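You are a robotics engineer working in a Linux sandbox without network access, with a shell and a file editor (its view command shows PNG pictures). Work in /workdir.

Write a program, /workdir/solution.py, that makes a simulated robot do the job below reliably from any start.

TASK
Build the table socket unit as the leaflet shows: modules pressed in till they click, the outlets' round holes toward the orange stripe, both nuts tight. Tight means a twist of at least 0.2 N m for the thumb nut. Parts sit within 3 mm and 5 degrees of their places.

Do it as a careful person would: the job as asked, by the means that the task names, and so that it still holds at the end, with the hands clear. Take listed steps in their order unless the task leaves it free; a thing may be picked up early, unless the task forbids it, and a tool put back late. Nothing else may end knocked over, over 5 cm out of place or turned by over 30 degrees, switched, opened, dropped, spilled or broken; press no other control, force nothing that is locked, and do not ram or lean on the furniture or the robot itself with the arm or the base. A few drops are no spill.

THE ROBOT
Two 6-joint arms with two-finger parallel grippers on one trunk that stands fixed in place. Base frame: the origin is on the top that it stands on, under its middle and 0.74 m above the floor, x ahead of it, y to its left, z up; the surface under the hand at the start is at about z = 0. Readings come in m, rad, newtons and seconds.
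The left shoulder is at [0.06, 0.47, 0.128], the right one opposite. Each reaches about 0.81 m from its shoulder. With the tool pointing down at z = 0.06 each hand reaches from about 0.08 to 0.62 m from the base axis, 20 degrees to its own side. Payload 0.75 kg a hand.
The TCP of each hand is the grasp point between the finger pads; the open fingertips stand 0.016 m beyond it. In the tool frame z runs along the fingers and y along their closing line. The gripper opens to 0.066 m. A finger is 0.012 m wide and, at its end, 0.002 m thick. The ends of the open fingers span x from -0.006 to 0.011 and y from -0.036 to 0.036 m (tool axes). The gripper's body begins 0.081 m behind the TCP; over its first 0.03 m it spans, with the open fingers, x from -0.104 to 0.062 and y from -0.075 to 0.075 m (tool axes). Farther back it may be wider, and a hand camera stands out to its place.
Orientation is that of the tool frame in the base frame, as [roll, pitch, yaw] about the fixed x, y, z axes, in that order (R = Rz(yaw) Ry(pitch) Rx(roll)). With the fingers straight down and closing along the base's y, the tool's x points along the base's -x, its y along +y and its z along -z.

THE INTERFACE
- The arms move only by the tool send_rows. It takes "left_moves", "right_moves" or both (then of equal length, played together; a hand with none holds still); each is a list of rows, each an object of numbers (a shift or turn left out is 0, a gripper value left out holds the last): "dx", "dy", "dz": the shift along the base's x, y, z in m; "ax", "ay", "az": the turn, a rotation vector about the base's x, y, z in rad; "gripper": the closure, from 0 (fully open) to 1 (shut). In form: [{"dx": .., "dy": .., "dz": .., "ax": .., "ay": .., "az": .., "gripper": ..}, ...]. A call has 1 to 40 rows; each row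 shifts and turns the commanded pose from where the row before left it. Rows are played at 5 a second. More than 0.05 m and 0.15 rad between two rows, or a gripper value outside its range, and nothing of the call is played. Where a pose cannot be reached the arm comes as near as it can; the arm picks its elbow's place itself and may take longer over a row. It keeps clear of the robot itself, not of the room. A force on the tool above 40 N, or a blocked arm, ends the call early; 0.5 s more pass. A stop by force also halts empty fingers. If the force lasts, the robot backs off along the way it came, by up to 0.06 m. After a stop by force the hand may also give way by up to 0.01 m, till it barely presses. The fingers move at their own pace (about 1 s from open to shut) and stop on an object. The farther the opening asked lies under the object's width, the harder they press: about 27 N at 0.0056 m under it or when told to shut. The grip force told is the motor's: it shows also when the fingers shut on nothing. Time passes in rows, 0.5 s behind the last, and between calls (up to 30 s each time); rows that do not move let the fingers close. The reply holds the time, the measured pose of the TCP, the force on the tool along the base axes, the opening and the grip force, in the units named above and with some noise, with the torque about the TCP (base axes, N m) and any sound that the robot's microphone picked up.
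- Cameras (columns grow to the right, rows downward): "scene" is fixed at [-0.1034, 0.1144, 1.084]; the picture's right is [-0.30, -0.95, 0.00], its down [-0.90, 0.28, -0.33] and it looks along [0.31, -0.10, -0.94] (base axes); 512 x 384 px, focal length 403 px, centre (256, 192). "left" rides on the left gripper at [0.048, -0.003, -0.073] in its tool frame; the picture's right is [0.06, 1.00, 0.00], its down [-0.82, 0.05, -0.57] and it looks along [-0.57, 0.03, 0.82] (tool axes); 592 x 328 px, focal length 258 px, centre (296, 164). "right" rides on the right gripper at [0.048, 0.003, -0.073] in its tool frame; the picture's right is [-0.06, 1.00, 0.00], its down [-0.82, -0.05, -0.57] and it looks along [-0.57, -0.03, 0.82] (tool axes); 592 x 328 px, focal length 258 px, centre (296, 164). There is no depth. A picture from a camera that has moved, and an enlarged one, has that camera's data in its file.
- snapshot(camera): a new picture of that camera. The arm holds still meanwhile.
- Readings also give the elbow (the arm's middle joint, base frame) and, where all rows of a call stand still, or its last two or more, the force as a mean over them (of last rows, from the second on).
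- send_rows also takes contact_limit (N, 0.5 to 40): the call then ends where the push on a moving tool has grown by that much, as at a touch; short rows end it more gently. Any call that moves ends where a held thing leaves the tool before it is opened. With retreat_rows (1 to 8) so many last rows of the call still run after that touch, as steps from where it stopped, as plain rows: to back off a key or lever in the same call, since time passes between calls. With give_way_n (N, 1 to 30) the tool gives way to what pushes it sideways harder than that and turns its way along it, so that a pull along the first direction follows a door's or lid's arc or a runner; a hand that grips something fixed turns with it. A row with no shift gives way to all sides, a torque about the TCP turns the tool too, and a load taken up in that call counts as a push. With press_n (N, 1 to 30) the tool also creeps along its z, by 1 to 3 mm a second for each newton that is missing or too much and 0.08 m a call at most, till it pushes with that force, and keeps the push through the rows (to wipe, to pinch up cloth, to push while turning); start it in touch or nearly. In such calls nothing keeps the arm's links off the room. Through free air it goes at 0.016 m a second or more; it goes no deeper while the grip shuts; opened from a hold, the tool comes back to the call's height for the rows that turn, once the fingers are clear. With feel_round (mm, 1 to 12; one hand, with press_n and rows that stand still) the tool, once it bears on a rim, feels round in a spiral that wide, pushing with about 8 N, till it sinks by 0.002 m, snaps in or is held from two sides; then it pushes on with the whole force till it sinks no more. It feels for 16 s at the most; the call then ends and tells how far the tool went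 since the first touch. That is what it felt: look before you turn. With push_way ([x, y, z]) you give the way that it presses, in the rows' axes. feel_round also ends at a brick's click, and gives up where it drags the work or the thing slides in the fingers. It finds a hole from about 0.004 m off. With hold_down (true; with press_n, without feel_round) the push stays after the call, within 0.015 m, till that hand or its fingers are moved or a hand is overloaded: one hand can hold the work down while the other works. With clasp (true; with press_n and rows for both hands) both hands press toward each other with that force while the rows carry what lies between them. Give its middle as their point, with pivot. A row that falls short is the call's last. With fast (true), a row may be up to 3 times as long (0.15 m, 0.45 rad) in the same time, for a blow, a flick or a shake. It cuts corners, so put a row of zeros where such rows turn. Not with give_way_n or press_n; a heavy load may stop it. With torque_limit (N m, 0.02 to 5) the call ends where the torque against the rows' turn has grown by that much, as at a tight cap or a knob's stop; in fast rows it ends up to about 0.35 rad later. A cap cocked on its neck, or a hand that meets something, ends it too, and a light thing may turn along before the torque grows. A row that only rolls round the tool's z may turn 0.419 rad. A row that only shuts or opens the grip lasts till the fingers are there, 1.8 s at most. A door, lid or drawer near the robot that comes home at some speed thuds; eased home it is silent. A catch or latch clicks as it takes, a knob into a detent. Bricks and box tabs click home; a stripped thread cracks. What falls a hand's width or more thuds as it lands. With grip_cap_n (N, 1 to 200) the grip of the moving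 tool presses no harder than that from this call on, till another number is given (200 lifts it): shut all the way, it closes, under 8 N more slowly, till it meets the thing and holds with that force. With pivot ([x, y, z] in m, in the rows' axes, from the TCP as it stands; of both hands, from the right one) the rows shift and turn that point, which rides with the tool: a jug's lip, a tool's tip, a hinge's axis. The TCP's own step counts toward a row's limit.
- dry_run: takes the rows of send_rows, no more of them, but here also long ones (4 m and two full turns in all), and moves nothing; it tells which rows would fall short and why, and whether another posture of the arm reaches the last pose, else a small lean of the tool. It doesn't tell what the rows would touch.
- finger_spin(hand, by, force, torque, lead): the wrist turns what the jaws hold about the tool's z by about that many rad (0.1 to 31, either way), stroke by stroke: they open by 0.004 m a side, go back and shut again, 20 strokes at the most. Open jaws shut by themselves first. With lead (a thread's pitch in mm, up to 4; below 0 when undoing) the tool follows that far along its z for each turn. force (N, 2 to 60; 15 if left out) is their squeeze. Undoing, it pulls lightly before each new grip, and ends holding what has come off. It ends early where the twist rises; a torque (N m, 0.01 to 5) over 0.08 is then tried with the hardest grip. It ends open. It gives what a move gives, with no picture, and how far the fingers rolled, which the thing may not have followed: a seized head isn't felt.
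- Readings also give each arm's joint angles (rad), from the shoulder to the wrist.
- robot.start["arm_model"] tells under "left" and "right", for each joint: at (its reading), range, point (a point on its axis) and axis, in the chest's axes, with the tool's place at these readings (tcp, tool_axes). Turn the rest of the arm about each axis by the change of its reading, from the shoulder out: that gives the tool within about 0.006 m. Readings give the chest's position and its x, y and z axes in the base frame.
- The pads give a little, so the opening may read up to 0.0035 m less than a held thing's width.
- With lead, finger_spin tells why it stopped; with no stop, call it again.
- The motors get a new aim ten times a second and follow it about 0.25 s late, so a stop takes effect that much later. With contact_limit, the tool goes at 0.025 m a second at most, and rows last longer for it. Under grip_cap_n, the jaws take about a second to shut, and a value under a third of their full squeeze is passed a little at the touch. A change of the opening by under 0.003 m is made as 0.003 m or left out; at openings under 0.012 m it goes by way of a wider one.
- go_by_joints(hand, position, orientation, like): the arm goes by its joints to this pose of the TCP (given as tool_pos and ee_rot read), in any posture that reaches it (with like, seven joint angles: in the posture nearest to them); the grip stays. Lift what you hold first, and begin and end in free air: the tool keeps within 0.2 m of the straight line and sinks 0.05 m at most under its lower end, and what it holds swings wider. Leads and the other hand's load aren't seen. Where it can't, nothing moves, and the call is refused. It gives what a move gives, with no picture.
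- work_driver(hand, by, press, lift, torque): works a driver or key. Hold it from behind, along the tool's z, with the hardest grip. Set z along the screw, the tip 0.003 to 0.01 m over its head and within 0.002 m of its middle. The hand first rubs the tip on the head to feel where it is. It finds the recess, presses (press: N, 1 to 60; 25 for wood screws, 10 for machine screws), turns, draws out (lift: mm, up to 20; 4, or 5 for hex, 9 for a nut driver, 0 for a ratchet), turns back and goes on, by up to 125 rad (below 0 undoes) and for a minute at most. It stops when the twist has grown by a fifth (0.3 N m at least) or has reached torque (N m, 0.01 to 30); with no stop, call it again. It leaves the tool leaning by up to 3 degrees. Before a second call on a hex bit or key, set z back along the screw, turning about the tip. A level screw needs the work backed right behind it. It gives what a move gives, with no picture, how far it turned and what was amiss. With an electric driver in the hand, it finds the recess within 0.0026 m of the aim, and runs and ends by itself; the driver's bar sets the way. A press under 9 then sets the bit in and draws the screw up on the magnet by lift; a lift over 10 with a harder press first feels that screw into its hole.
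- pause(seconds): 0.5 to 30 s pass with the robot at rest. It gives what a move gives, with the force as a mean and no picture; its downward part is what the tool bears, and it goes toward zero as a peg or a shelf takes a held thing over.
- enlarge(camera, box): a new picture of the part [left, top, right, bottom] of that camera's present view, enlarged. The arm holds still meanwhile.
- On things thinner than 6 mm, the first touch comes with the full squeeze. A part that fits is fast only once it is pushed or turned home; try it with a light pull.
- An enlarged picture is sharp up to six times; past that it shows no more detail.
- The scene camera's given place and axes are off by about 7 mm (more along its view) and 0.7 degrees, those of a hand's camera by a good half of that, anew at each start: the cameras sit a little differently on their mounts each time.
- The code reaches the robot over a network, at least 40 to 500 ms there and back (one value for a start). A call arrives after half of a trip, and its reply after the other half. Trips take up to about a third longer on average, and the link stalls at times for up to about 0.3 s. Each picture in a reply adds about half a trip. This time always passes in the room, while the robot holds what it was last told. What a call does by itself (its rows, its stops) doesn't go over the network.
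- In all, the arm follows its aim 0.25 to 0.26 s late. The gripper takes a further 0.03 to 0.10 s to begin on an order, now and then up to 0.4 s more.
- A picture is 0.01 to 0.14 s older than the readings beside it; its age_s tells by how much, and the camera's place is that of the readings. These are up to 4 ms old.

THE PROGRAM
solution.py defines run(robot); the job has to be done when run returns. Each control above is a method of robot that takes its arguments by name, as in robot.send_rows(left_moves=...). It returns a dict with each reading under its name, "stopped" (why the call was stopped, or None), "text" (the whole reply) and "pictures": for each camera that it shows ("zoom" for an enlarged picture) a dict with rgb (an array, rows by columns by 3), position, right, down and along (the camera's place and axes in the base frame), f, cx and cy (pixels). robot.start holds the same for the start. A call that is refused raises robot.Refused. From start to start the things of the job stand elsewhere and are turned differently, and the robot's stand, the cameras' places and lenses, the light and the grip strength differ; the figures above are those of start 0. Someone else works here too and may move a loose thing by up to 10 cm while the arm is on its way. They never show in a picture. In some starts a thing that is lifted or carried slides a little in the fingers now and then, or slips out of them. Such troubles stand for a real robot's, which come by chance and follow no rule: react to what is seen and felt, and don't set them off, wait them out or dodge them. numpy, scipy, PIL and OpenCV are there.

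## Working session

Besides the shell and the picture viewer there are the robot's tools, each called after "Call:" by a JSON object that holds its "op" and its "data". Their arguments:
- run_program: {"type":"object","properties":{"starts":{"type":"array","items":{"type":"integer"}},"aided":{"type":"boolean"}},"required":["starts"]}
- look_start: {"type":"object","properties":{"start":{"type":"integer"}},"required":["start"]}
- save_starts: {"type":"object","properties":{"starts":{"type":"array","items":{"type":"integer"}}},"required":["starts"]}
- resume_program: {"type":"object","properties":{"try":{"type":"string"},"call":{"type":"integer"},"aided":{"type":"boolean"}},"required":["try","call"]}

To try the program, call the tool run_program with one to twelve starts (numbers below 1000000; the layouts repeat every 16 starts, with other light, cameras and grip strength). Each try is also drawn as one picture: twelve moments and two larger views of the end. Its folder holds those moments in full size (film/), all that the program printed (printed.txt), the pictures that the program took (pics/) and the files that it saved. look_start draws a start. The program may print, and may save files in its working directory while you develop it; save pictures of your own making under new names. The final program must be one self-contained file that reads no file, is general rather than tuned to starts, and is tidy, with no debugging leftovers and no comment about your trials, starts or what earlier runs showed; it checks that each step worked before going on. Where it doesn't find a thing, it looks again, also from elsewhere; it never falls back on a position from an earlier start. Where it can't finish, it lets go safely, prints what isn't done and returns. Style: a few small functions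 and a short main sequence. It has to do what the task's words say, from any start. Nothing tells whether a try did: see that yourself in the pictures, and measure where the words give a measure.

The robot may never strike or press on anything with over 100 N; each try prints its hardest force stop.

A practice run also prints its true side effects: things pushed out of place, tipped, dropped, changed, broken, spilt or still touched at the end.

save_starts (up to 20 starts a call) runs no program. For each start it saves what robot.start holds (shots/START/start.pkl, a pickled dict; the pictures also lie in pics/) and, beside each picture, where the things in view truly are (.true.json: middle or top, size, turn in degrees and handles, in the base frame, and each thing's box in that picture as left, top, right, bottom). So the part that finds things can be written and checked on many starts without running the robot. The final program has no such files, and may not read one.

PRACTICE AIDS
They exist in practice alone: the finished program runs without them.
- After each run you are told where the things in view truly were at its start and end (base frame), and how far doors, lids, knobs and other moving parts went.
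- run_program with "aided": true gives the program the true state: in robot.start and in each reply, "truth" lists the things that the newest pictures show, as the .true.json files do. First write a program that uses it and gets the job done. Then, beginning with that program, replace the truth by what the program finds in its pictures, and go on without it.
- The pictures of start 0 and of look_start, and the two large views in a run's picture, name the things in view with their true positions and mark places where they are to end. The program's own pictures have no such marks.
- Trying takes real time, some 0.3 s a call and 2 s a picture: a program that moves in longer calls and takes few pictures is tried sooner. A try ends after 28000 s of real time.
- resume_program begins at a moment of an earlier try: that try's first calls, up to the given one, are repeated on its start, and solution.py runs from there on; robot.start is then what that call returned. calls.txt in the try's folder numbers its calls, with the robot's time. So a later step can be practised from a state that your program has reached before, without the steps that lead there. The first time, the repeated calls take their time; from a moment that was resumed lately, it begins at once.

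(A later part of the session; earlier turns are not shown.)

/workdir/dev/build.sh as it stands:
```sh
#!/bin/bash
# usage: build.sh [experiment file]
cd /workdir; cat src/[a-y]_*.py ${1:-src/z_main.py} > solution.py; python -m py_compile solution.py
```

```bash
cd /workdir && cat src/g_bench.py src/h_handle.py
```

```text
# ---------------------------------------------------------------- what is where

GOOD, FAIR = 0.7, 0.5                # scores from which a fit is believed: anywhere, and where it is expected
SURVEY = [(0.16, 0.05, 0.24, -0.35), (0.32, 0.05, 0.24, 0), (0.2, 0.17, 0.24, -0.35),       # x, |y|, z, lean
          (0.28, 0.25, 0.24, -0.35), (0.24, 0.37, 0.24, -0.35), (0.32, 0.41, 0.24, -0.2)]
MIDDLE = [(0.18, 0.05, 0.24, -0.15), (0.28, 0.08, 0.24, -0.1), (0.22, 0.18, 0.24, -0.2), (0.14, 0.1, 0.24, -0.2)]
PARKED = (0.3, 0.45, 0.25, -0.25)
CALIBRATION = [(0.03, 0.14, 0.1, 1.1), (0.02, 0.12, 0.5, 0), (0.06, 0.12, 0.05, -1.2), (0, 0.11, 0.4, 2.4)]


def gap(points, solids):
    """The least distance from points to solids."""
    solids = np.array(solids)
    beyond = np.maximum(abs(apply(inv(solids), points)) - 1, 0) * norm(solids[:, None, :3, :3], axis=2)
    return norm(beyond, axis=2).min()


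def distance(pose, other):
    return norm((pose - other)[:3, 3])


class Bench:
    """The two arms and what is known of the kit."""

    def __init__(self, robot):
        self.robot, self.arms = robot, [Arm(robot, side) for side in ("left", "right")]
        self.housing = self.plate = self.board = None
        self.doubt = 0.0          # grows with failures, and makes for other choices
        self.fitted = []          # kind and pose in the housing's frame of what is built in
        self.loose = []           # kind, pose and score of the modules and nuts lying about

    @property
    def unit(self):
        """The shape of the housing with all that is built into it."""
        return sum((SHAPES[kind].at(place) for kind, place in self.fitted), HOUSING)

    def obstacles(self, but=None):
        things = [(self.unit, self.housing), (PLATE, self.plate)] + [(SHAPES[part[0]], part[1]) for part in self.loose]
        return [pose @ solid for shape, pose in things if pose is not None and pose is not but for solid in shape.solids]

    def move(self, arm, goal):
        """Brings one arm to a pose, with the other one out of its way."""
        for other in self.arms:
            if other is not arm and other.pose[1, 3] * other.outward < 0.35 + max(0, goal[1, 3] * other.outward) / 2:
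                other.swing(other.overlook(*PARKED))
        step = step_between(arm.pose, goal)
        (arm.line if norm(step[:3]) < 0.025 and norm(step[3:]) < 0.15 else arm.swing)(goal)

    def view_from(self, arm, goal):
        self.move(arm, goal)
        return arm.look()

    def nearest_arm(self, pose):
        return min(self.arms, key=lambda arm: norm(arm.shoulder - pose[:3, 3]))

    def find_housing(self, arm):
        """Looks over the middle of the table for the housing; gives the view that shows it."""
        def likelihood(found):
            as_before = 0 if self.housing is None else found[0][:3, 0] @ self.housing[:3, 0]
            return found[1] + orange(view, found[0]) / 400 + 0.05 * as_before

        for place in MIDDLE + SURVEY[:3]:
            view = self.view_from(arm, arm.overlook(*place))
            for guess in scan(view, self.unit, 0.047):
                pose, score = fit_grid(view, self.unit, guess, load_solids(arm))
                if score > FAIR:
                    reverse = fit_grid(view, self.unit, pose @ turn(z=pi), load_solids(arm))
                    pose, score = max((pose, score), reverse, key=likelihood)
                    log("   stripe", orange(view, pose), orange(view, pose @ turn(z=pi)), round(score, 2), show(pose))
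                if score > GOOD - 0.05 * bool(self.fitted):
                    self.housing = pose
                    return view
        raise Trouble("the housing is not to be seen")

    def find_plate(self):
        """Looks for the plate: flat on the board, on the housing, or leaning on it."""
        solids = self.unit.at(self.housing).solids
        for place, arm in zip(MIDDLE * 2, [self.arms[1]] * 4 + [self.arms[0]] * 4):
            view = self.view_from(arm, arm.overlook(*place))
            lies = (scan(view, PLATE, *lie) for lie in ((0.024, 0), (0.064, 0), (0.045, 0.35)))
            for guess in chain([] if self.plate is None else [self.plate], *lies):
                pose, score = fit_grid(view, PLATE, guess, solids)
                if score > GOOD:
                    log("   plate", show(pose), round(score, 2))
                    self.plate = pose
                    return pose
        raise Trouble("the plate is not to be seen")

    def housing_in(self, view, solids):
        """Measures the housing anew; tells whether it is still about where it was."""
        pose, score = fit_grid(view, self.unit, self.housing, solids)
        log("   H", show(inv(self.housing) @ pose), round(score, 2))
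        if score < FAIR or distance(pose, self.housing) > 0.02:
            return False
        self.housing = pose
        return True

    def find_fingers(self, arm):
        """Corrects the camera's place on the hand by where it sees the fingertips."""
        for place in SURVEY[::-1] * 2:
            self.move(arm, arm.overlook(*place))
            view = arm.look(at_fingers=True)
            tool, score = best_fit(view, fingertips(arm.opening), [view.tool] * 4, spread(3, 0.3))
            if score > 0.75:
                arm.mount = arm.rough_mount = inv(tool) @ view.camera
                return
        raise Trouble(f"the {arm.side} camera does not show the fingertips")

    def sight_housing(self, arm):
        """Views of the housing from several postures of an arm, for its calibration."""
        view = self.find_housing(arm)
        sightings = [(arm, arm.q, inv(view.camera) @ self.housing)]
        for aside, back, lean, roll in CALIBRATION:
            point = self.housing[:3, 3] + [0, aside * arm.outward, -0.01]
            view = self.view_from(arm, arm.aim(point, back, lean, -roll * arm.outward))
            pose, score = fit_grid(view, self.unit, self.housing)
            if score > GOOD:
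                sightings.append((arm, arm.q, inv(view.camera) @ pose))
        return sightings

    def get_bearings(self):
        """Calibrates both arms on the housing, and finds the plate."""
        for arm in self.arms:
            arm.grip(FULL_OPENING)
            self.find_fingers(arm)
        for _ in range(3):
            left, right = map(self.sight_housing, self.arms)
            self.housing, agree = calibrate(left + right, self.housing)
            if agree and min(len(left), len(right)) >= 4:
                break
        self.board = self.find_plate()[:3, 3] - [0.083, 0, 0.015]
        for arm in self.arms:
            arm.leaflet = self.board[:2] + [0.163, 0]

    def can_lie(self, kind, pose, raised):
        """Whether a loose part can be in this pose: on the table or raised on the kit, and not built in."""
        middle = middle_of(kind, pose)
        foot = middle[2] - half_height(kind, pose) - self.board[2]
        built_in = [middle_of(other, self.housing @ place) for other, place in self.fitted if other == kind]
        return -0.025 < foot < (0.07 if raised else 0.015) and all(norm(middle - other) > 0.022 for other in built_in)

    def note_parts(self, view, kind, fallen=False, near=None, reach=0):
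        """Adds the parts that a view shows to the loose ones; of two in one place the likelier stays."""
        kit = [pose @ block(0, 0, 40, 280, 125, 80) for pose in (self.housing, self.plate) if pose is not None]
        for point in spots(view, kind):
            room, leaflet = gap(point[None], kit), point[:2] - self.arms[0].leaflet
            if (room < 0.008 and not fallen or near is not None and norm((point - near)[:2]) > reach
                    or leaflet[0] > 0.01 and abs(leaflet[1]) < 0.25):
                continue
            raised = fallen and room < 0.04
            pose, score = fit_part(view, kind, point, self.unit.at(self.housing).solids, fallen, raised)
            rivals = [part for part in self.loose if norm(middle_of(*part[:2]) - middle_of(kind, pose)) < 0.028]
            log("   part", kind, show(pose), round(score, 2), colour_fits(view, kind, pose), self.can_lie(kind, pose, raised))
            if (score > GOOD - 0.1 * (kind == "nut") and all(score > rival[2] for rival in rivals)
                    and colour_fits(view, kind, pose) and self.can_lie(kind, pose, raised)):
                self.loose = [part for part in self.loose if not any(part is rival for rival in rivals)]
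                self.loose.append((kind, pose, score))

    def survey(self, missing=None):
        """Notes all loose parts anew. For a missing one it looks more thoroughly, and from other places."""
        self.loose = []
        for arm, places in zip(self.arms[::-1], (SURVEY, SURVEY[::-1])):
            for place in places:
                view = self.view_from(arm, shift(*RANDOM.uniform(-0.025, 0.025, 2) * bool(missing)) @ arm.overlook(*place))
                for kind in (*MODULES, "nut"):
                    self.note_parts(view, kind, fallen=kind == missing)

    def forget(self, pose):
        self.loose = [part for part in self.loose if part[1] is not pose]

    def note_built_in(self, kind, place):
        self.fitted.append((kind, place))
        self.loose = [part for part in self.loose if distance(part[1], self.housing @ place) > 0.03]
        self.plate = None if kind == "plate" else self.plate

    def look_near(self, kind, arm, point, reach, back, roll=0):
        """The pose of a part that lies near a point and was not noted before, if there is one."""
        others = list(self.loose)
        self.note_parts(self.view_from(arm, arm.aim(point, back, roll=roll)), kind, True, point, reach)
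        fresh = [part[1] for part in self.loose if not any(part is other for other in others)]
        return min(fresh, key=lambda pose: norm(pose[:3, 3] - point), default=None)

    def find(self, kind, wanted_at):
        """The pose of a loose part from close by. Where it isn't as noted, the kit is looked at anew."""
        for _ in range(3):
            for pose in sorted((part[1] for part in self.loose if part[0] == kind), key=lambda p: distance(p, wanted_at)):
                arm, point = self.nearest_arm(pose), middle_of(kind, pose)
                self.forget(pose)
                found = self.look_near(kind, arm, point, 0.03, 0.09)
                if found is None:
                    self.find_housing(arm)
                for roll in (0, 1.2, -1.2):
                    found = self.look_near(kind, arm, point, 0.16, 0.16, roll) if found is None else found
                if found is not None:
                    return found
            self.find_housing(self.arms[0])
            if self.plate is not None:
                self.find_plate()
            self.survey(kind)
        raise Trouble(f"no loose {kind} is to be seen")


def load_solids(arm):
    return SHAPES[arm.load[0]].at(arm.pose @ arm.load[1]).solids if arm.load else []

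# ---------------------------------------------------------------- taking a part and setting it down

PAD, NUT_PAD = shift(x=3 * MM, z=11 * MM), shift(z=11 * MM)     # where the fingers bear; a nut is held on the axis
GRIP_DEPTH = {**dict.fromkeys(MODULES, 8 * MM), "nut": 7 * MM, "plate": -9 * MM}      # of the pads, under its top
FINGER_POINTS = np.array([(x, side * y, z) for side in (-1, 1) for y, z, xs in
                          ((1, 16, (-2, 8)), (6, -4, (-10, 14)), (11, -24, (-18, 20))) for x in xs]) * MM


def places_for(kind, place):
    """The poses that count as one and the same place."""
    return [place @ turn(z=2 * pi * k / SYMMETRY[kind]) for k in range(SYMMETRY[kind])]


def crowding(tool, opening, solids):
    points = FINGER_POINTS + np.outer(np.sign(FINGER_POINTS[:, 1]), [0, opening / 2, 0])
    return max(0, 1 - gap(apply(tool, points), solids) / 0.006) ** 2


def placing_cost(bench, arm, kind, place, grasp):
    """How awkward a grasp is at a part's place: cramped, leaning, or with the camera looking off the unit."""
    tool, lean = bench.housing @ place @ grasp, tilt_of(DOWN @ grasp)
    if lean > (0.1 if kind == "nut" else 0.8):
        return np.inf
    looking_off = norm(place[:2, 3]) - (place @ grasp)[:2, 0] @ place[:2, 3]
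    return arm.strain(tool) + arm.strain(shift(z=0.04) @ tool) + lean ** 2 + 1.2 * looking_off


def grasps(kind, pose):
    """Tool poses in a part's frame that take it from above; each with the roll of the part onto its side."""
    pad = NUT_PAD if kind == "nut" else PAD
    for yaw, roll in product(np.arange(0, 2 * pi, {"plate": pi, "nut": pi / 6}.get(kind, pi / 2)), (0, 1, 2, -1)):
        face = shift(z=-HEIGHT[kind] / 2) @ turn(z=yaw) @ turn(y=roll * pi / 2)
        if tilt_of(pose @ face) < radians(50):
            top = (WIDTH if roll % 2 else HEIGHT)[kind] / 2
            for lean in LEANS:
                yield face @ shift(z=top - GRIP_DEPTH[kind]) @ turn(y=pi + lean) @ inv(pad), lean, roll


def plan_grasp(bench, kind, pose, place):
    """The arm, grasp and opening that take a part with most room, and whether it can then go straight in."""
    solids, options = bench.obstacles(but=pose), []
    for arm, (grasp, lean, roll) in product(bench.arms, grasps(kind, pose)):
        cost = arm.strain(pose @ grasp) + arm.strain(pose @ grasp @ shift(z=-0.045)) + RANDOM.random() * bench.doubt
        if cost < 3:
            crowded, margin = min((crowding(pose @ grasp, WIDTH[kind] + margin, solids) + extra, margin)
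                                  for margin, extra in ((0.014, 0), (0.007, 0.15)))
            direct = min(placing_cost(bench, arm, kind, same, grasp) for same in places_for(kind, place))
            by_rest = 2 + lean ** 2 + (roll != 0) * (tilt_of(DOWN @ grasp) if roll != 2 else 1 - abs(lean)) * 4
            options.append((cost + crowded + min(direct, by_rest), arm, grasp, margin, direct < by_rest))
    if not options:
        raise Trouble(f"the {kind} lies out of reach")
    log("plan", kind, round(min(options, key=lambda option: option[0])[0], 2))
    return min(options, key=lambda option: option[0])[1:]


def check_load(arm):
    """Measures the held part, which between the fingers can only slide and pivot; gives the view."""
    (kind, held), view = arm.load, arm.look()
    sigma = spread([3, 0.4, 3], [0.7, 6, 0.7], held) + spread(0, [0, 0, 10 * (kind == "nut")])
    guesses = [view.tool @ shift(z=z) @ held for z in (0, 0, 0.004, 0.008)]
    pose, score = best_fit(view, shape_for(view, kind, guesses[0]), guesses, sigma)
    log("   held", show(inv(view.tool @ held) @ pose), round(score, 2), arm.opening)
    if score < FAIR - 0.1 * (kind == "plate") or arm.opening < WIDTH[kind] / 2:
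        raise Trouble(f"the {kind} is not in the hand as it should be")
    arm.load = kind, inv(view.tool) @ pose
    return view


def look_at_end(bench, kind, noted):
    """Tells which end of a part on its side is its top."""
    arm, heading = bench.nearest_arm(noted), np.arctan2(noted[1, 2], noted[0, 2])
    ends = [shift(*middle_of(kind, noted)) @ turn(z=heading + a) @ turn(y=pi - 0.3) @ shift(z=-0.09) for a in (0, pi)]
    pose, score = fit_lying(bench.view_from(arm, min(ends, key=arm.strain)), kind, [noted] * 3)
    log("   end", show(noted), show(pose), round(score, 2))
    bench.forget(noted)
    bench.loose.append((kind, pose if score > FAIR else noted, score))
    return bench.loose[-1][1]


def take(bench, arm, kind, noted, grasp, margin):
    """Looks at a part from just over it, takes it and checks how it sits in the hand."""
    view = bench.view_from(arm, noted @ grasp @ shift(z=-0.045))
    solids = bench.unit.at(bench.housing).solids
    pose, score = best_fit(view, shape_for(view, kind, noted), [noted] * 4, spread(4, 3), solids)
    log("   pregrasp", show(inv(noted) @ pose), round(score, 2))
    if score < FAIR + 0.08:
        raise Trouble(f"the {kind} is no longer where it was")
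    arm.grip(WIDTH[kind] + margin)
    arm.line(pose @ grasp @ shift(z=-0.022))
    arm.line(pose @ grasp, speed=0.05)
    bench.forget(noted)
    arm.load = kind, inv(grasp)
    arm.grip(0)
    arm.line(shift(z=0.04) @ arm.pose)
    check_load(arm)


def resting_pose(bench, arm, near):
    """The tool's pose for leaving its load on a free spot of the board, as upright as can be."""
    (kind, held), solids, options = arm.load, bench.obstacles(), []
    for x, y, side in product(np.arange(-0.11, 0.1, 0.03), np.arange(0.18, 0.32, 0.03), (-1, 1)):
        x, y = bench.board[:2] + [x, side * y]
        room = gap(np.array([[x, y, 0.02]]), solids)
        options.append((40 * max(0, 0.075 - room) + norm([x, y] - near[:2]) + arm.strain(arm.aim([x, y, 0.04], 0)), x, y))
    free, options = sorted(options)[:4], []
    for (cost, x, y), yaw, lean in product(free, np.arange(0, 2 * pi, pi / 6), LEANS):
        tool = turn(z=yaw) @ turn(y=pi + lean)
        tilt, z = tilt_of(tool @ held), bench.board[2] + half_height(kind, tool @ held)
        tool = shift(*([x, y, z] - middle_of(kind, tool @ held))) @ tool
        quarters = round(tilt / (pi / 2))
        cost += 3 * quarters + 4 * (tilt - quarters * pi / 2) ** 2 + arm.strain(tool) + arm.strain(shift(z=0.04) @ tool)
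        options.append((cost, tool))
    log("   rest", round(min(options, key=lambda option: option[0])[0], 2))
    return min(options, key=lambda option: option[0])[1]


def set_down(bench, arm, near):
    """Leaves the load on the board; the plate goes back to where it was taken from."""
    kind, held = arm.load
    tool = bench.plate @ inv(held) if kind == "plate" else resting_pose(bench, arm, near)
    log("   set down", show(tool), show(tool @ held))
    bench.move(arm, shift(z=0.04) @ tool)
    arm.line(shift(z=0.012) @ tool)
    arm.line(tool, speed=0.03)
    arm.let_go(0.015)
    bench.loose += [] if kind == "plate" else [(kind, tool @ held, 0)]
    arm.line(shift(z=0.04) @ tool)
    arm.grip(FULL_OPENING)


def clear_hands(bench):
    """Empties, lifts and opens the hands. Where a load has gone, it is noted as lying under the hand."""
    for arm in bench.arms:
        if arm.load:
            arm.grip(0)
            (kind, held), point = arm.load, arm.pose[:3, 3]
            if arm.opening > WIDTH[kind] / 2:
                set_down(bench, arm, point)
            elif kind != "plate":
                bench.loose.append((kind, shift(*point[:2], 0.05), 0))
        if arm.opening < FULL_OPENING - 0.003 or arm.pose[2, 3] < 0.1:
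            arm.let_go(0.004)
            arm.line(shift(z=max(0, 0.115 - arm.pose[2, 3])) @ arm.pose)
            arm.grip(FULL_OPENING)
```

```bash
cd /workdir && cat src/i_job.py src/y_dev.py src/z_main.py; cat dev/lg.sh; bash dev/build.sh
```

```text
# ---------------------------------------------------------------- building the unit

# In mm over a part's place: where it is measured on its way down, the rest of that way, and where it counts as in.
DESCENT = {**dict.fromkeys(MODULES, ((60, 38), (29, 20), 14)),
           "plate": ((48, 32, 24), (19, 12, 4, -1), 4), "nut": ((48, 23), (15, 11, 7), 12)}
STEPS = ([(kind, shift(x * MM, y * MM, MODULE_TOP * MM)) for kind, (x, y) in zip(LEAFLET, BAYS)]
         + [("plate", shift(z=PLATE_TOP * MM))] + [("nut", shift(x * MM, 0, NUT_TOP * MM)) for x in STUDS])
TIGHT, FIRM = 0.23, 0.29        # N m at the wrist: what is asked for with the joint's friction, and what is aimed at


def is_in(kind, offset):
    """Whether a part with this offset from its place is in its bay or on its studs."""
    angle = tilt_of(offset) / 1.5 if kind == "nut" else norm(vector_of(offset)[3:])
    return (norm(offset[:2, 3]) < 3 * MM and offset[2, 3] < DESCENT[kind][2] * MM
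            and angle < (0.04 if kind == "plate" else 0.13))


def load_offset(bench, arm, place):
    """Measures the load and the housing in one picture; None if the housing is not where it was."""
    view = check_load(arm)
    if bench.housing_in(view, load_solids(arm)):
        log("   at", show(inv(bench.housing @ place) @ view.tool @ arm.load[1]))
        return inv(bench.housing @ place) @ view.tool @ arm.load[1]


def lower(bench, arm, place):
    """Brings the load down into its place; tells whether it went in."""
    def over(height):
        return bench.housing @ place @ shift(z=height * MM) @ inv(arm.load[1])

    kind = arm.load[0]
    looks, rest, _ = DESCENT[kind]
    bench.move(arm, over(looks[0]))
    for height in (*looks[1:], rest[0]):
        if load_offset(bench, arm, place) is None:
            bench.find_housing(arm)
            return False
        if placing_cost(bench, arm, kind, place, inv(arm.load[1])) > 3:
            raise Trouble(f"the {kind} has to be taken anew")
        arm.line(over(height), speed=0.03)
    for height in rest[1:]:
        arm.line(over(height), speed=0.03)
    if kind != "plate":
        arm.feel_in(-bench.housing[:3, 2], *((6, 3) if kind == "nut" else (9, 4)))
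    offset = load_offset(bench, arm, place)
    return offset is not None and is_in(kind, offset)


def bring_in(bench, kind, place):
    """Gets a part into its place, by way of the board if it has to be turned or regrasped; gives the arm."""
    for _ in range(8):
        pose = bench.find_plate() if kind == "plate" else bench.find(kind, bench.housing @ place)
        if kind != "plate" and abs(pose[2, 2]) < 0.7:
            pose = look_at_end(bench, kind, pose)
        if kind == "nut" and distance(pose, bench.housing @ place) < 0.03 and inspect(bench, kind, place):
            raise Trouble("the nut is on its stud already")
        arm, grasp, margin, direct = plan_grasp(bench, kind, pose, place)
        log(arm.side, show(inv(DOWN) @ grasp), margin, direct, show(pose))
        take(bench, arm, kind, pose, grasp, margin)
        for _ in range(3 * direct):
            same = min(places_for(kind, place), key=lambda p: placing_cost(bench, arm, kind, p, inv(arm.load[1])))
            if lower(bench, arm, same):
                return arm
        set_down(bench, arm, (bench.housing @ place)[:3, 3])
    raise Trouble(f"the {kind} does not go in")


def withdraw(bench, arm, margin):
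    """Lets go and lifts the hand off the unit."""
    arm.let_go(margin)
    arm.line(shift(*bench.housing[:3, 2] * 0.032) @ arm.pose, speed=0.05)
    arm.grip(FULL_OPENING)


def inspect(bench, kind, place):
    """Looks at a place from close by. If its part is in, gives the arm, its grasp and the height over the seat."""
    def cost(option):
        arm, (grasp, _, _) = option
        way = abs(arm.inverse(bench.housing @ place @ grasp) - arm.q).max()
        return placing_cost(bench, arm, kind, place, grasp) + 0.08 * way + RANDOM.random() * bench.doubt

    for _ in range(3):
        target = bench.housing @ place
        arm, (grasp, _, _) = min(product(bench.arms, grasps(kind, target)), key=cost)
        view = bench.view_from(arm, target @ shift(z=0.039) @ grasp)
        if bench.housing_in(view, SHAPES[kind].at(target).solids):
            target, sigma = bench.housing @ place, spread([1, 1, 3], [1.5, 1.5, 10 if kind == "nut" else 1.5])
            pose, score = best_fit(view, SHAPES[kind], [target @ shift(z=z) for z in (0, 0, 0.004, 0.008)], sigma,
                                   bench.unit.at(bench.housing).solids)
            offset = inv(target) @ pose
            log("   seat", show(offset), round(score, 2))
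            return (arm, grasp, offset[2, 3]) if score > FAIR + 0.08 and is_in(kind, offset) else None
        bench.find_housing(arm)
    raise Trouble("the housing is not to be made out from close by")


def confirm(bench, kind, place):
    seen = inspect(bench, kind, place)
    if not seen:
        raise Trouble(f"the {kind} does not sit in its place")
    return seen


def press_home(bench, kind, place):
    """Presses a module with the shut fingertips till it clicks."""
    arm, _, height = confirm(bench, kind, place)
    for force in (21, 26, 31):
        top = bench.housing @ place
        goal = shift(*(top - arm.pose @ FINGERTIPS)[:3, 3]) @ arm.pose
        arm.grip(0)
        arm.line(shift(*top[:3, 2] * 0.016) @ goal, speed=0.05)
        clicked = "snap" in arm.push(goal, -force * top[:3, 2])
        arm.line(shift(*top[:3, 2] * 0.03) @ goal)
        arm.grip(FULL_OPENING)
        arm, _, height = confirm(bench, kind, place)
        if clicked and height < 4.5 * MM:
            return
    if height > 3 * MM:
        raise Trouble(f"the {kind} did not click")


def tighten(bench, kind, place):
    """Spins a nut down its stud till it is on the plate and bears the twist."""
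    for _ in range(8):
        arm, grasp, height = confirm(bench, kind, place)
        tool = bench.housing @ place @ shift(z=max(0, height)) @ grasp
        arm.grip(WIDTH[kind] + 0.008)
        arm.line(tool @ shift(z=-0.02))
        arm.line(tool, speed=0.04)
        tight = height < 2.5 * MM and arm.twist(FIRM) > TIGHT
        if not tight:
            arm.spin(np.clip(2 * pi * height / (THREAD_PITCH * MM), 0, 22) + 9, FIRM)
        withdraw(bench, arm, 0.008)
        if tight:
            return confirm(bench, kind, place)
    raise Trouble("the nut does not come tight")


def install(bench, kind, place):
    """Builds in one part. After a mishap it clears the hands, looks afresh and goes on."""
    fasten = {"plate": confirm, "nut": tighten}.get(kind, press_home)
    for attempt in range(10):
        bench.doubt = 0.08 * attempt
        log("=====", kind, attempt)
        try:
            clear_hands(bench)
            if not (attempt and inspect(bench, kind, place)):
                arm = bring_in(bench, kind, place)
                if kind == "nut":
                    arm.spin(20, FIRM)
                withdraw(bench, arm, 0.0045 if kind in MODULES else 0.01)
            fasten(bench, kind, place)
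        except (Trouble, bench.robot.Refused) as trouble:
            print(f"{kind}: {trouble}")
            log("TROUBLE", trouble)
        else:
            return bench.note_built_in(kind, place)
    raise Trouble(f"the {kind} could not be built in")
import pickle as _pk
np.set_printoptions(precision=2,suppress=True,linewidth=200)
_LOGF=[None]; _CLOCK=[0]; _VIEWS=[]
def show(T): v=vector_of(T); return np.r_[v[:3]*1e3,np.degrees(v[3:])]
def log(*a):
    if _LOGF[0]: print(f'[{_CLOCK[0]:.0f}]',*a,file=_LOGF[0],flush=True)
class Spy:
    def __init__(s,robot):
        s._r=robot; s.start=robot.start; s.Refused=robot.Refused; _LOGF[0]=open('log.txt','w'); s.n=0; s.calls=open('replies.txt','w'); s.truth={}
    def __getattr__(s,name):
        def f(**kw):
            r=getattr(s._r,name)(**kw); s.n+=1; _CLOCK[0]=r.get('clock',_CLOCK[0]); s.last=r
            print('##',s.n,name,{k:(len(v) if 'moves' in k else v) for k,v in kw.items()},file=s.calls)
            print(r['text'],file=s.calls,flush=True)
            extra=[l for l in r['text'].split('\n') if l and not l.startswith(('left_','right_','clock','chest','left joints','right joints'))]
            if name not in('snapshot','enlarge') and extra: log('  #',s.n,name,' | '.join(extra)[:400])
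            return r
        return f
_look=Arm.look
def _spy_look(self,at_fingers=False):
    v=_look(self,at_fingers)
    if _LOGF[0]:
        _VIEWS.append(dict(n=self.robot.n,side=self.side,camera=v.camera,tool=v.tool,opening=self.opening,q=self.q,f=v.focal,png=cv2.imencode('.png',v.rgb)[1]))
        with open('views.pkl','ab') as f: _pk.dump(_VIEWS.pop(),f)
    return v
Arm.look=_spy_look

def dump(bench,tag):
    _pk.dump(dict(arms={a.side:(a.zero,a.mount,a.leaflet,a.lag,a.load) for a in bench.arms},housing=bench.housing,plate=bench.plate,loose=bench.loose,fitted=bench.fitted,board=bench.board,n=bench.robot.n),open(f'state_{tag}.pkl','wb'))
def restore(robot,path):
    S=_pk.load(open(path,'rb')); now=robot.start; robot.start=_pk.load(open('/workdir/shots/1/start.pkl','rb')); bench=Bench(robot)
    reply=robot.pause(seconds=.5)
    for a in bench.arms: a.zero,a.mount,a.leaflet,a.lag,a.load=S['arms'][a.side]; a.read(reply)
    if 'board' not in S: S['board']=np.r_[S['arms']['left'][2]-[.163,0],S['board_top']]
    for k in ('housing','plate','loose','fitted','board'): setattr(bench,k,S[k])
    return bench


def stand_clear(bench):
    for _ in range(3):
        try:
            clear_hands(bench)
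            for arm in bench.arms:
                arm.swing(arm.overlook(*PARKED))
            return
        except Trouble as trouble:
            print(f"standing clear: {trouble}")


def run(robot):
    robot = Spy(robot)  # dev
    bench = Bench(robot)
    try:
        bench.get_bearings()
        bench.survey()
        for kind, place in STEPS:
            dump(bench, len(bench.fitted))  # dev
            install(bench, kind, place)
        print("The socket unit is built.")
    except Trouble as trouble:
        print(f"Stopped: {trouble}. Not built in: {', '.join(kind for kind, _ in STEPS[len(bench.fitted):])}.")
    stand_clear(bench)
#!/bin/bash
# compact log: lg.sh run_dir
sed -E 's/; the commanded pose[^|]*//; s/the [a-z]* tool went since the first touch/went/; s/stops so far: [0-9]+, the hardest at [0-9]+ N( \| )?//; s/ \((left|right) hand\)//; s/it sank and bears again, or is held from two sides/SANK/; s/the force on the tool changed by as much as was asked/TOUCH/; s/the force on the tool passed its limit at ([0-9]+) N \(the readings are from after the stop\)/LIMIT \1/; s/stopped in row/row/; s/ +/ /g' $1/log.txt | grep -vE '# [0-9]+ send_rows ?$'
```

Call:
{"op": "run_program", "data": {"starts": [1,3,4,6,7,8,13,15], "aided": true}}

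```text
start 1: the program ran to its end; ended at 1492 s after 528 calls; force stops 1, the hardest at 40 N; side effects: none; picture: runs/025_start1/film.png
truly, at the start (base frame, m): socket housing middle [0.262, 0.022, 0.038], turned -90.0 degrees; face plate middle [0.423, 0.022, 0.03], turned -90.0 degrees; fuse module middle [0.22, -0.251, 0.027], turned -9.0 degrees; outlet module middle [0.252, 0.215, 0.027], turned 115.0 degrees; outlet module middle [0.325, -0.188, 0.027], turned -98.0 degrees; outlet module middle [0.432, 0.32, 0.027], turned 67.0 degrees; charger module middle [0.449, -0.305, 0.027], turned 69.0 degrees; video module middle [0.278, 0.401, 0.025], turned -75.0 degrees; network module middle [0.325, 0.232, 0.027], turned -104.0 degrees; audio module middle [0.332, -0.298, 0.027], turned 113.0 degrees; thumb nut middle [0.345, 0.367, 0.018], turned 105.0 degrees; thumb nut middle [0.468, -0.201, 0.018], turned 53.0 degrees; socket kit board middle [0.34, 0.022, 0.009], turned -90.0 degrees; socket unit leaflet middle [0.616, 0.045, 0.133], turned -89.0 degrees
truly, at the end (base frame, m): socket housing middle [0.26, 0.013, 0.038], turned -89.0 degrees; face plate middle [0.26, 0.013, 0.062], turned 91.0 degrees; fuse module middle [0.233, 0.091, 0.041], turned -90.0 degrees; outlet module middle [0.233, 0.039, 0.041], turned -89.0 degrees; outlet module middle [0.234, -0.013, 0.041], turned -89.0 degrees; outlet module middle [0.235, -0.065, 0.041], turned -88.0 degrees; charger module middle [0.285, 0.091, 0.041], turned 90.0 degrees; video module middle [0.285, 0.039, 0.041], turned 90.0 degrees; network module middle [0.286, -0.013, 0.041], turned 91.0 degrees; audio module middle [0.286, -0.065, 0.041], turned -179.0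 degrees; thumb nut middle [0.258, 0.135, 0.066], turned -102.0 degrees; thumb nut middle [0.261, -0.109, 0.066], turned -133.0 degrees
nut: the nut is no longer where it was
nut: stopped in row 4 (left hand): the force on the tool passed its limit at 40 N (the readings are from after the stop); the commanded pose is now the measured one
The socket unit is built.

start 3: the program ran to its end; ended at 1508 s after 572 calls; force stops 0; side effects: none; picture: runs/025_start3/film.png
truly, at the start (base frame, m): socket housing middle [0.191, 0.014, 0.036], turned -83.0 degrees; face plate middle [0.423, 0.022, 0.03], turned -90.0 degrees; fuse module middle [0.309, -0.338, 0.027], turned -14.0 degrees; outlet module middle [0.438, 0.316, 0.027], turned 74.0 degrees; outlet module middle [0.41, -0.173, 0.027], turned 178.0 degrees; outlet module middle [0.32, 0.383, 0.027], turned 136.0 degrees; charger module middle [0.174, -0.24, 0.023], turned -94.0 degrees; video module middle [0.249, 0.302, 0.027], turned -90.0 degrees; network module middle [0.31, 0.224, 0.027], turned -77.0 degrees; audio module middle [0.319, -0.25, 0.027], turned 131.0 degrees; thumb nut middle [0.499, 0.286, 0.014], turned 26.0 degrees; thumb nut middle [0.442, -0.23, 0.018], turned 2.0 degrees; socket kit board middle [0.34, 0.022, 0.009], turned -90.0 degrees; socket unit leaflet middle [0.615, 0.029, 0.133], turned -89.0 degrees
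truly, at the end (base frame, m): socket housing middle [0.19, 0.014, 0.036], turned -83.0 degrees; face plate middle [0.423, 0.022, 0.03], turned -90.0 degrees; fuse module middle [0.155, 0.088, 0.036], turned -83.0 degrees; outlet module middle [0.438, 0.316, 0.027], turned 74.0 degrees; outlet module middle [0.351, -0.154, 0.032], turned -18.0 degrees; outlet module middle [0.161, 0.037, 0.037], turned -83.0 degrees; charger module middle [0.206, 0.094, 0.04], turned 97.0 degrees; video module middle [0.212, 0.043, 0.041], turned 97.0 degrees; network module middle [0.219, -0.009, 0.041], turned 97.0 degrees; audio module middle [0.225, -0.06, 0.042], turned -173.0 degrees; thumb nut middle [0.499, 0.286, 0.014], turned 26.0 degrees; thumb nut middle [0.442, -0.23, 0.018], turned 2.0 degrees
outlet: stopped in row 5 (right hand): the held thing left the tool; the commanded pose is now the measured one
outlet: the outlet is not in the hand as it should be
outlet: the outlet is no longer where it was
outlet: the outlet is not in the hand as it should be
outlet: the outlet is not in the hand as it should be
outlet: the outlet is not in the hand as it should be
outlet: the outlet is not in the hand as it should be
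outlet: the outlet is not in the hand as it should be
outlet: the outlet is no longer where it was
outlet: the outlet is no longer where it was
outlet: the outlet is no longer where it was
outlet: the outlet is not in the hand as it should be
outlet: the outlet is not in the hand as it should be
outlet: the outlet is not in the hand as it should be
outlet: the outlet is not in the hand as it should be
outlet: the outlet is no longer where it was
outlet: the outlet is no longer where it was
Stopped: the outlet could not be built in. Not built in: outlet, outlet, plate, nut, nut.

start 4: the program ran to its end; ended at 951 s after 358 calls; force stops 0; side effects: none; picture: runs/025_start4/film.png
truly, at the start (base frame, m): socket housing middle [0.22, 0.022, 0.038], turned -77.0 degrees; face plate middle [0.423, 0.022, 0.03], turned -90.0 degrees; fuse module middle [0.181, -0.257, 0.025], turned 31.0 degrees; outlet module middle [0.237, 0.406, 0.024], turned -81.0 degrees; outlet module middle [0.45, -0.162, 0.027], turned -20.0 degrees; outlet module middle [0.333, 0.385, 0.027], turned 0.0 degrees; charger module middle [0.194, -0.331, 0.027], turned -130.0 degrees; video module middle [0.196, 0.329, 0.027], turned 22.0 degrees; network module middle [0.408, 0.22, 0.027], turned -171.0 degrees; audio module middle [0.271, -0.365, 0.023], turned -96.0 degrees; thumb nut middle [0.445, 0.333, 0.018], turned 89.0 degrees; thumb nut middle [0.428, -0.329, 0.018], turned 150.0 degrees; socket kit board middle [0.34, 0.022, 0.009], turned -90.0 degrees; socket unit leaflet middle [0.607, -0.032, 0.133], turned -91.0 degrees
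truly, at the end (base frame, m): socket housing middle [0.22, 0.022, 0.038], turned -77.0 degrees; face plate middle [0.423, 0.022, 0.03], turned -90.0 degrees; fuse module middle [0.177, 0.093, 0.041], turned -167.0 degrees; outlet module middle [0.237, 0.407, 0.024], turned -82.0 degrees; outlet module middle [0.45, -0.162, 0.027], turned -20.0 degrees; outlet module middle [0.333, 0.385, 0.027], turned 0.0 degrees; charger module middle [0.228, 0.104, 0.041], turned 103.0 degrees; video module middle [0.24, 0.053, 0.041], turned -77.0 degrees; network module middle [0.251, 0.003, 0.041], turned -77.0 degrees; audio module middle [0.263, -0.048, 0.041], turned 13.0 degrees; thumb nut middle [0.445, 0.333, 0.018], turned 89.0 degrees; thumb nut middle [0.428, -0.329, 0.018], turned 150.0 degrees
outlet: the outlet is no longer where it was
outlet: the outlet is no longer where it was
outlet: the outlet is no longer where it was
outlet: the outlet is no longer where it was
outlet: the outlet is not in the hand as it should be
outlet: the outlet is not in the hand as it should be
outlet: the outlet is no longer where it was
outlet: the outlet is no longer where it was
outlet: the outlet is no longer where it was
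outlet: the outlet is not in the hand as it should be
Stopped: the outlet could not be built in. Not built in: outlet, outlet, outlet, plate, nut, nut.

start 6: the program ran to its end; ended at 1198 s after 418 calls; force stops 0; side effects: none; picture: runs/025_start6/film.png
truly, at the start (base frame, m): socket housing middle [0.196, -0.057, 0.036], turned -97.0 degrees; face plate middle [0.425, -0.091, 0.03], turned -90.0 degrees; fuse module middle [0.273, -0.376, 0.027], turned -162.0 degrees; outlet module middle [0.323, 0.22, 0.027], turned 10.0 degrees; outlet module middle [0.351, -0.275, 0.027], turned -131.0 degrees; outlet module middle [0.416, 0.207, 0.027], turned 162.0 degrees; charger module middle [0.35, -0.416, 0.027], turned 169.0 degrees; video module middle [0.198, 0.227, 0.027], turned 161.0 degrees; network module middle [0.328, 0.119, 0.027], turned -104.0 degrees; audio module middle [0.273, -0.457, 0.027], turned 75.0 degrees; thumb nut middle [0.394, 0.266, 0.018], turned -93.0 degrees; thumb nut middle [0.254, -0.278, 0.018], turned 178.0 degrees
truly, at the end (base frame, m): socket housing middle [0.195, -0.057, 0.036], turned -97.0 degrees; face plate middle [0.421, -0.1, 0.03], turned -93.0 degrees; fuse module middle [0.178, 0.024, 0.038], turned -96.0 degrees; outlet module middle [0.323, 0.22, 0.027], turned 10.0 degrees; outlet module middle [0.351, -0.275, 0.027], turned -131.0 degrees; outlet module middle [0.416, 0.207, 0.027], turned 162.0 degrees; charger module middle [0.23, 0.018, 0.042], turned -97.0 degrees; video module middle [0.224, -0.034, 0.041], turned -97.0 degrees; network module middle [0.218, -0.085, 0.041], turned 83.0 degrees; audio module middle [0.212, -0.137, 0.04], turned 84.0 degrees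; thumb nut middle [0.394, 0.266, 0.018], turned -93.0 degrees; thumb nut middle [0.254, -0.278, 0.018], turned 178.0 degrees; socket kit board middle [0.342, -0.091, 0.009], turned -90.0 degrees
outlet: stopped in row 3 (right hand): the held thing left the tool; the commanded pose is now the measured one
outlet: the outlet is not in the hand as it should be
outlet: the outlet is not in the hand as it should be
outlet: the outlet is no longer where it was
outlet: the outlet is no longer where it was
outlet: the outlet is no longer where it was
outlet: the outlet is no longer where it was
outlet: the outlet is not in the hand as it should be
outlet: the outlet is not in the hand as it should be
outlet: the outlet is not in the hand as it should be
Stopped: the outlet could not be built in. Not built in: outlet, outlet, outlet, plate, nut, nut.

start 7: the program ran to its end; ended at 1582 s after 551 calls; force stops 0; side effects: none; picture: runs/025_start7/film.png
truly, at the start (base frame, m): socket housing middle [0.191, 0.018, 0.036], turned -77.0 degrees; face plate middle [0.423, 0.022, 0.03], turned -90.0 degrees; fuse module middle [0.204, -0.342, 0.027], turned 48.0 degrees; outlet module middle [0.21, 0.302, 0.027], turned 159.0 degrees; outlet module middle [0.392, -0.192, 0.027], turned 92.0 degrees; outlet module middle [0.298, 0.345, 0.027], turned -10.0 degrees; charger module middle [0.298, -0.268, 0.027], turned -30.0 degrees; video module middle [0.375, 0.406, 0.024], turned -142.0 degrees; network module middle [0.365, 0.228, 0.027], turned 12.0 degrees; audio module middle [0.469, -0.237, 0.027], turned 88.0 degrees; thumb nut middle [0.468, 0.242, 0.018], turned 180.0 degrees; thumb nut middle [0.202, -0.228, 0.018], turned -144.0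 degrees; socket kit board middle [0.34, 0.022, 0.009], turned -90.0 degrees; socket unit leaflet middle [0.611, 0.065, 0.133], turned -89.0 degrees
truly, at the end (base frame, m): socket housing middle [0.191, 0.018, 0.036], turned -77.0 degrees; face plate middle [0.425, 0.018, 0.03], turned -91.0 degrees; fuse module middle [0.148, 0.088, 0.035], turned -77.0 degrees; outlet module middle [0.159, 0.037, 0.036], turned -77.0 degrees; outlet module middle [0.171, -0.014, 0.037], turned -77.0 degrees; outlet module middle [0.298, 0.345, 0.027], turned -10.0 degrees; charger module middle [0.198, 0.099, 0.041], turned -77.0 degrees; video module middle [0.21, 0.049, 0.042], turned 103.0 degrees; network module middle [0.221, -0.002, 0.043], turned -77.0 degrees; audio module middle [0.233, -0.053, 0.044], turned 13.0 degrees; thumb nut middle [0.468, 0.242, 0.018], turned 180.0 degrees; thumb nut middle [0.202, -0.228, 0.018], turned -144.0 degrees
outlet: the outlet is no longer where it was
outlet: the outlet is no longer where it was
outlet: the outlet is no longer where it was
outlet: the outlet is no longer where it was
outlet: the outlet is no longer where it was
outlet: the outlet is not in the hand as it should be
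outlet: the outlet is no longer where it was
outlet: the outlet is not in the hand as it should be
outlet: the outlet is not in the hand as it should be
outlet: the outlet is no longer where it was
outlet: the outlet is no longer where it was
outlet: the outlet is not in the hand as it should be
outlet: the outlet is not in the hand as it should be
outlet: the outlet is not in the hand as it should be
outlet: the outlet is no longer where it was
outlet: the outlet is not in the hand as it should be
Stopped: the outlet could not be built in. Not built in: outlet, plate, nut, nut.

start 8: the program ran to its end; ended at 1359 s after 485 calls; force stops 0; side effects: none; picture: runs/025_start8/film.png
truly, at the start (base frame, m): socket housing middle [0.262, 0.022, 0.038], turned -90.0 degrees; face plate middle [0.423, 0.022, 0.03], turned -90.0 degrees; fuse module middle [0.191, -0.176, 0.027], turned -95.0 degrees; outlet module middle [0.176, 0.239, 0.024], turned 16.0 degrees; outlet module middle [0.319, -0.174, 0.027], turned 23.0 degrees; outlet module middle [0.284, 0.405, 0.024], turned 114.0 degrees; charger module middle [0.472, -0.206, 0.027], turned -111.0 degrees; video module middle [0.178, 0.363, 0.024], turned -10.0 degrees; network module middle [0.325, 0.232, 0.027], turned -104.0 degrees; audio module middle [0.197, -0.363, 0.024], turned 66.0 degrees; thumb nut middle [0.411, 0.291, 0.018], turned -90.0 degrees; thumb nut middle [0.415, -0.307, 0.018], turned 109.0 degrees; socket kit board middle [0.34, 0.022, 0.009], turned -90.0 degrees; socket unit leaflet middle [0.615, 0.022, 0.133], turned -90.0 degrees
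truly, at the end (base frame, m): socket housing middle [0.264, 0.024, 0.038], turned -90.0 degrees; face plate middle [0.264, 0.024, 0.062], turned 90.0 degrees; fuse module middle [0.238, 0.102, 0.041], turned 180.0 degrees; outlet module middle [0.238, 0.05, 0.041], turned -90.0 degrees; outlet module middle [0.238, -0.002, 0.041], turned -90.0 degrees; outlet module middle [0.237, -0.054, 0.041], turned -91.0 degrees; charger module middle [0.29, 0.102, 0.041], turned -90.0 degrees; video module middle [0.29, 0.05, 0.041], turned 90.0 degrees; network module middle [0.29, -0.002, 0.041], turned 90.0 degrees; audio module middle [0.289, -0.054, 0.041], turned 179.0 degrees; thumb nut middle [0.265, 0.146, 0.066], turned -44.0 degrees; thumb nut middle [0.263, -0.098, 0.066], turned -86.0 degrees
The socket unit is built.

start 13: the program ran to its end; ended at 1302 s after 480 calls; force stops 0; side effects: none; picture: runs/025_start13/film.png
truly, at the start (base frame, m): socket housing middle [0.19, 0.097, 0.036], turned -77.0 degrees; face plate middle [0.423, 0.022, 0.03], turned -90.0 degrees; fuse module middle [0.239, -0.329, 0.027], turned 163.0 degrees; outlet module middle [0.418, 0.34, 0.027], turned 3.0 degrees; outlet module middle [0.335, -0.18, 0.027], turned -132.0 degrees; outlet module middle [0.32, 0.404, 0.024], turned 119.0 degrees; charger module middle [0.178, -0.203, 0.025], turned -134.0 degrees; video module middle [0.217, 0.289, 0.027], turned -2.0 degrees; network module middle [0.325, 0.232, 0.027], turned -104.0 degrees; audio module middle [0.481, -0.251, 0.027], turned -117.0 degrees; thumb nut middle [0.248, 0.384, 0.018], turned 75.0 degrees; thumb nut middle [0.414, -0.26, 0.018], turned 68.0 degrees; socket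 kit board middle [0.34, 0.022, 0.009], turned -90.0 degrees; socket unit leaflet middle [0.617, 0.031, 0.133], turned -90.0 degrees
truly, at the end (base frame, m): socket housing middle [0.19, 0.097, 0.036], turned -78.0 degrees; face plate middle [0.421, 0.023, 0.03], turned -89.0 degrees; fuse module middle [0.148, 0.168, 0.035], turned 12.0 degrees; outlet module middle [0.418, 0.341, 0.027], turned 3.0 degrees; outlet module middle [0.17, 0.066, 0.037], turned -78.0 degrees; outlet module middle [0.159, 0.117, 0.036], turned -78.0 degrees; charger module middle [0.198, 0.179, 0.041], turned 102.0 degrees; video module middle [0.209, 0.128, 0.042], turned -78.0 degrees; network module middle [0.22, 0.078, 0.043], turned 102.0 degrees; audio module middle [0.231, 0.027, 0.044], turned -167.0 degrees; thumb nut middle [0.248, 0.385, 0.018], turned 75.0 degrees; thumb nut middle [0.414, -0.259, 0.018], turned 68.0 degrees
outlet: the outlet is not in the hand as it should be
outlet: the outlet is no longer where it was
outlet: the outlet is no longer where it was
outlet: the outlet is not in the hand as it should be
outlet: the outlet is not in the hand as it should be
outlet: the outlet is no longer where it was
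outlet: the outlet is no longer where it was
outlet: the outlet is not in the hand as it should be
outlet: the outlet is not in the hand as it should be
outlet: the outlet is not in the hand as it should be
Stopped: the outlet could not be built in. Not built in: outlet, plate, nut, nut.

start 15: the program ran to its end; ended at 1359 s after 487 calls; force stops 0; side effects: none; picture: runs/025_start15/film.png
truly, at the start (base frame, m): socket housing middle [0.197, 0.04, 0.036], turned -130.0 degrees; face plate middle [0.417, 0.032, 0.03], turned -90.0 degrees; fuse module middle [0.199, -0.313, 0.027], turned 160.0 degrees; outlet module middle [0.369, 0.329, 0.027], turned 1.0 degrees; outlet module middle [0.421, -0.176, 0.027], turned 79.0 degrees; outlet module middle [0.202, 0.338, 0.027], turned -91.0 degrees; charger module middle [0.198, -0.185, 0.027], turned 26.0 degrees; video module middle [0.318, 0.41, 0.025], turned -174.0 degrees; network module middle [0.407, 0.218, 0.027], turned 180.0 degrees; audio module middle [0.394, -0.329, 0.027], turned -177.0 degrees; thumb nut middle [0.446, 0.338, 0.018], turned 24.0 degrees; thumb nut middle [0.447, -0.268, 0.018], turned -72.0 degrees; socket kit board middle [0.334, 0.031, 0.009], turned -90.0 degrees; socket unit leaflet middle [0.606, -0.019, 0.133], turned -91.0 degrees
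truly, at the end (base frame, m): socket housing middle [0.194, 0.04, 0.036], turned -130.0 degrees; face plate middle [0.193, 0.041, 0.06], turned -130.0 degrees; fuse module middle [0.224, 0.117, 0.041], turned -40.0 degrees; outlet module middle [0.124, -0.003, 0.036], turned -130.0 degrees; outlet module middle [0.157, 0.037, 0.038], turned -129.0 degrees; outlet module middle [0.191, 0.077, 0.039], turned -130.0 degrees; charger module middle [0.264, 0.084, 0.043], turned -130.0 degrees; video module middle [0.231, 0.044, 0.041], turned 50.0 degrees; network module middle [0.197, 0.004, 0.04], turned 50.0 degrees; audio module middle [0.164, -0.036, 0.038], turned -130.0 degrees; thumb nut middle [0.271, 0.134, 0.068], turned 35.0 degrees; thumb nut middle [0.115, -0.054, 0.061], turned -111.0 degrees
The socket unit is built.
```

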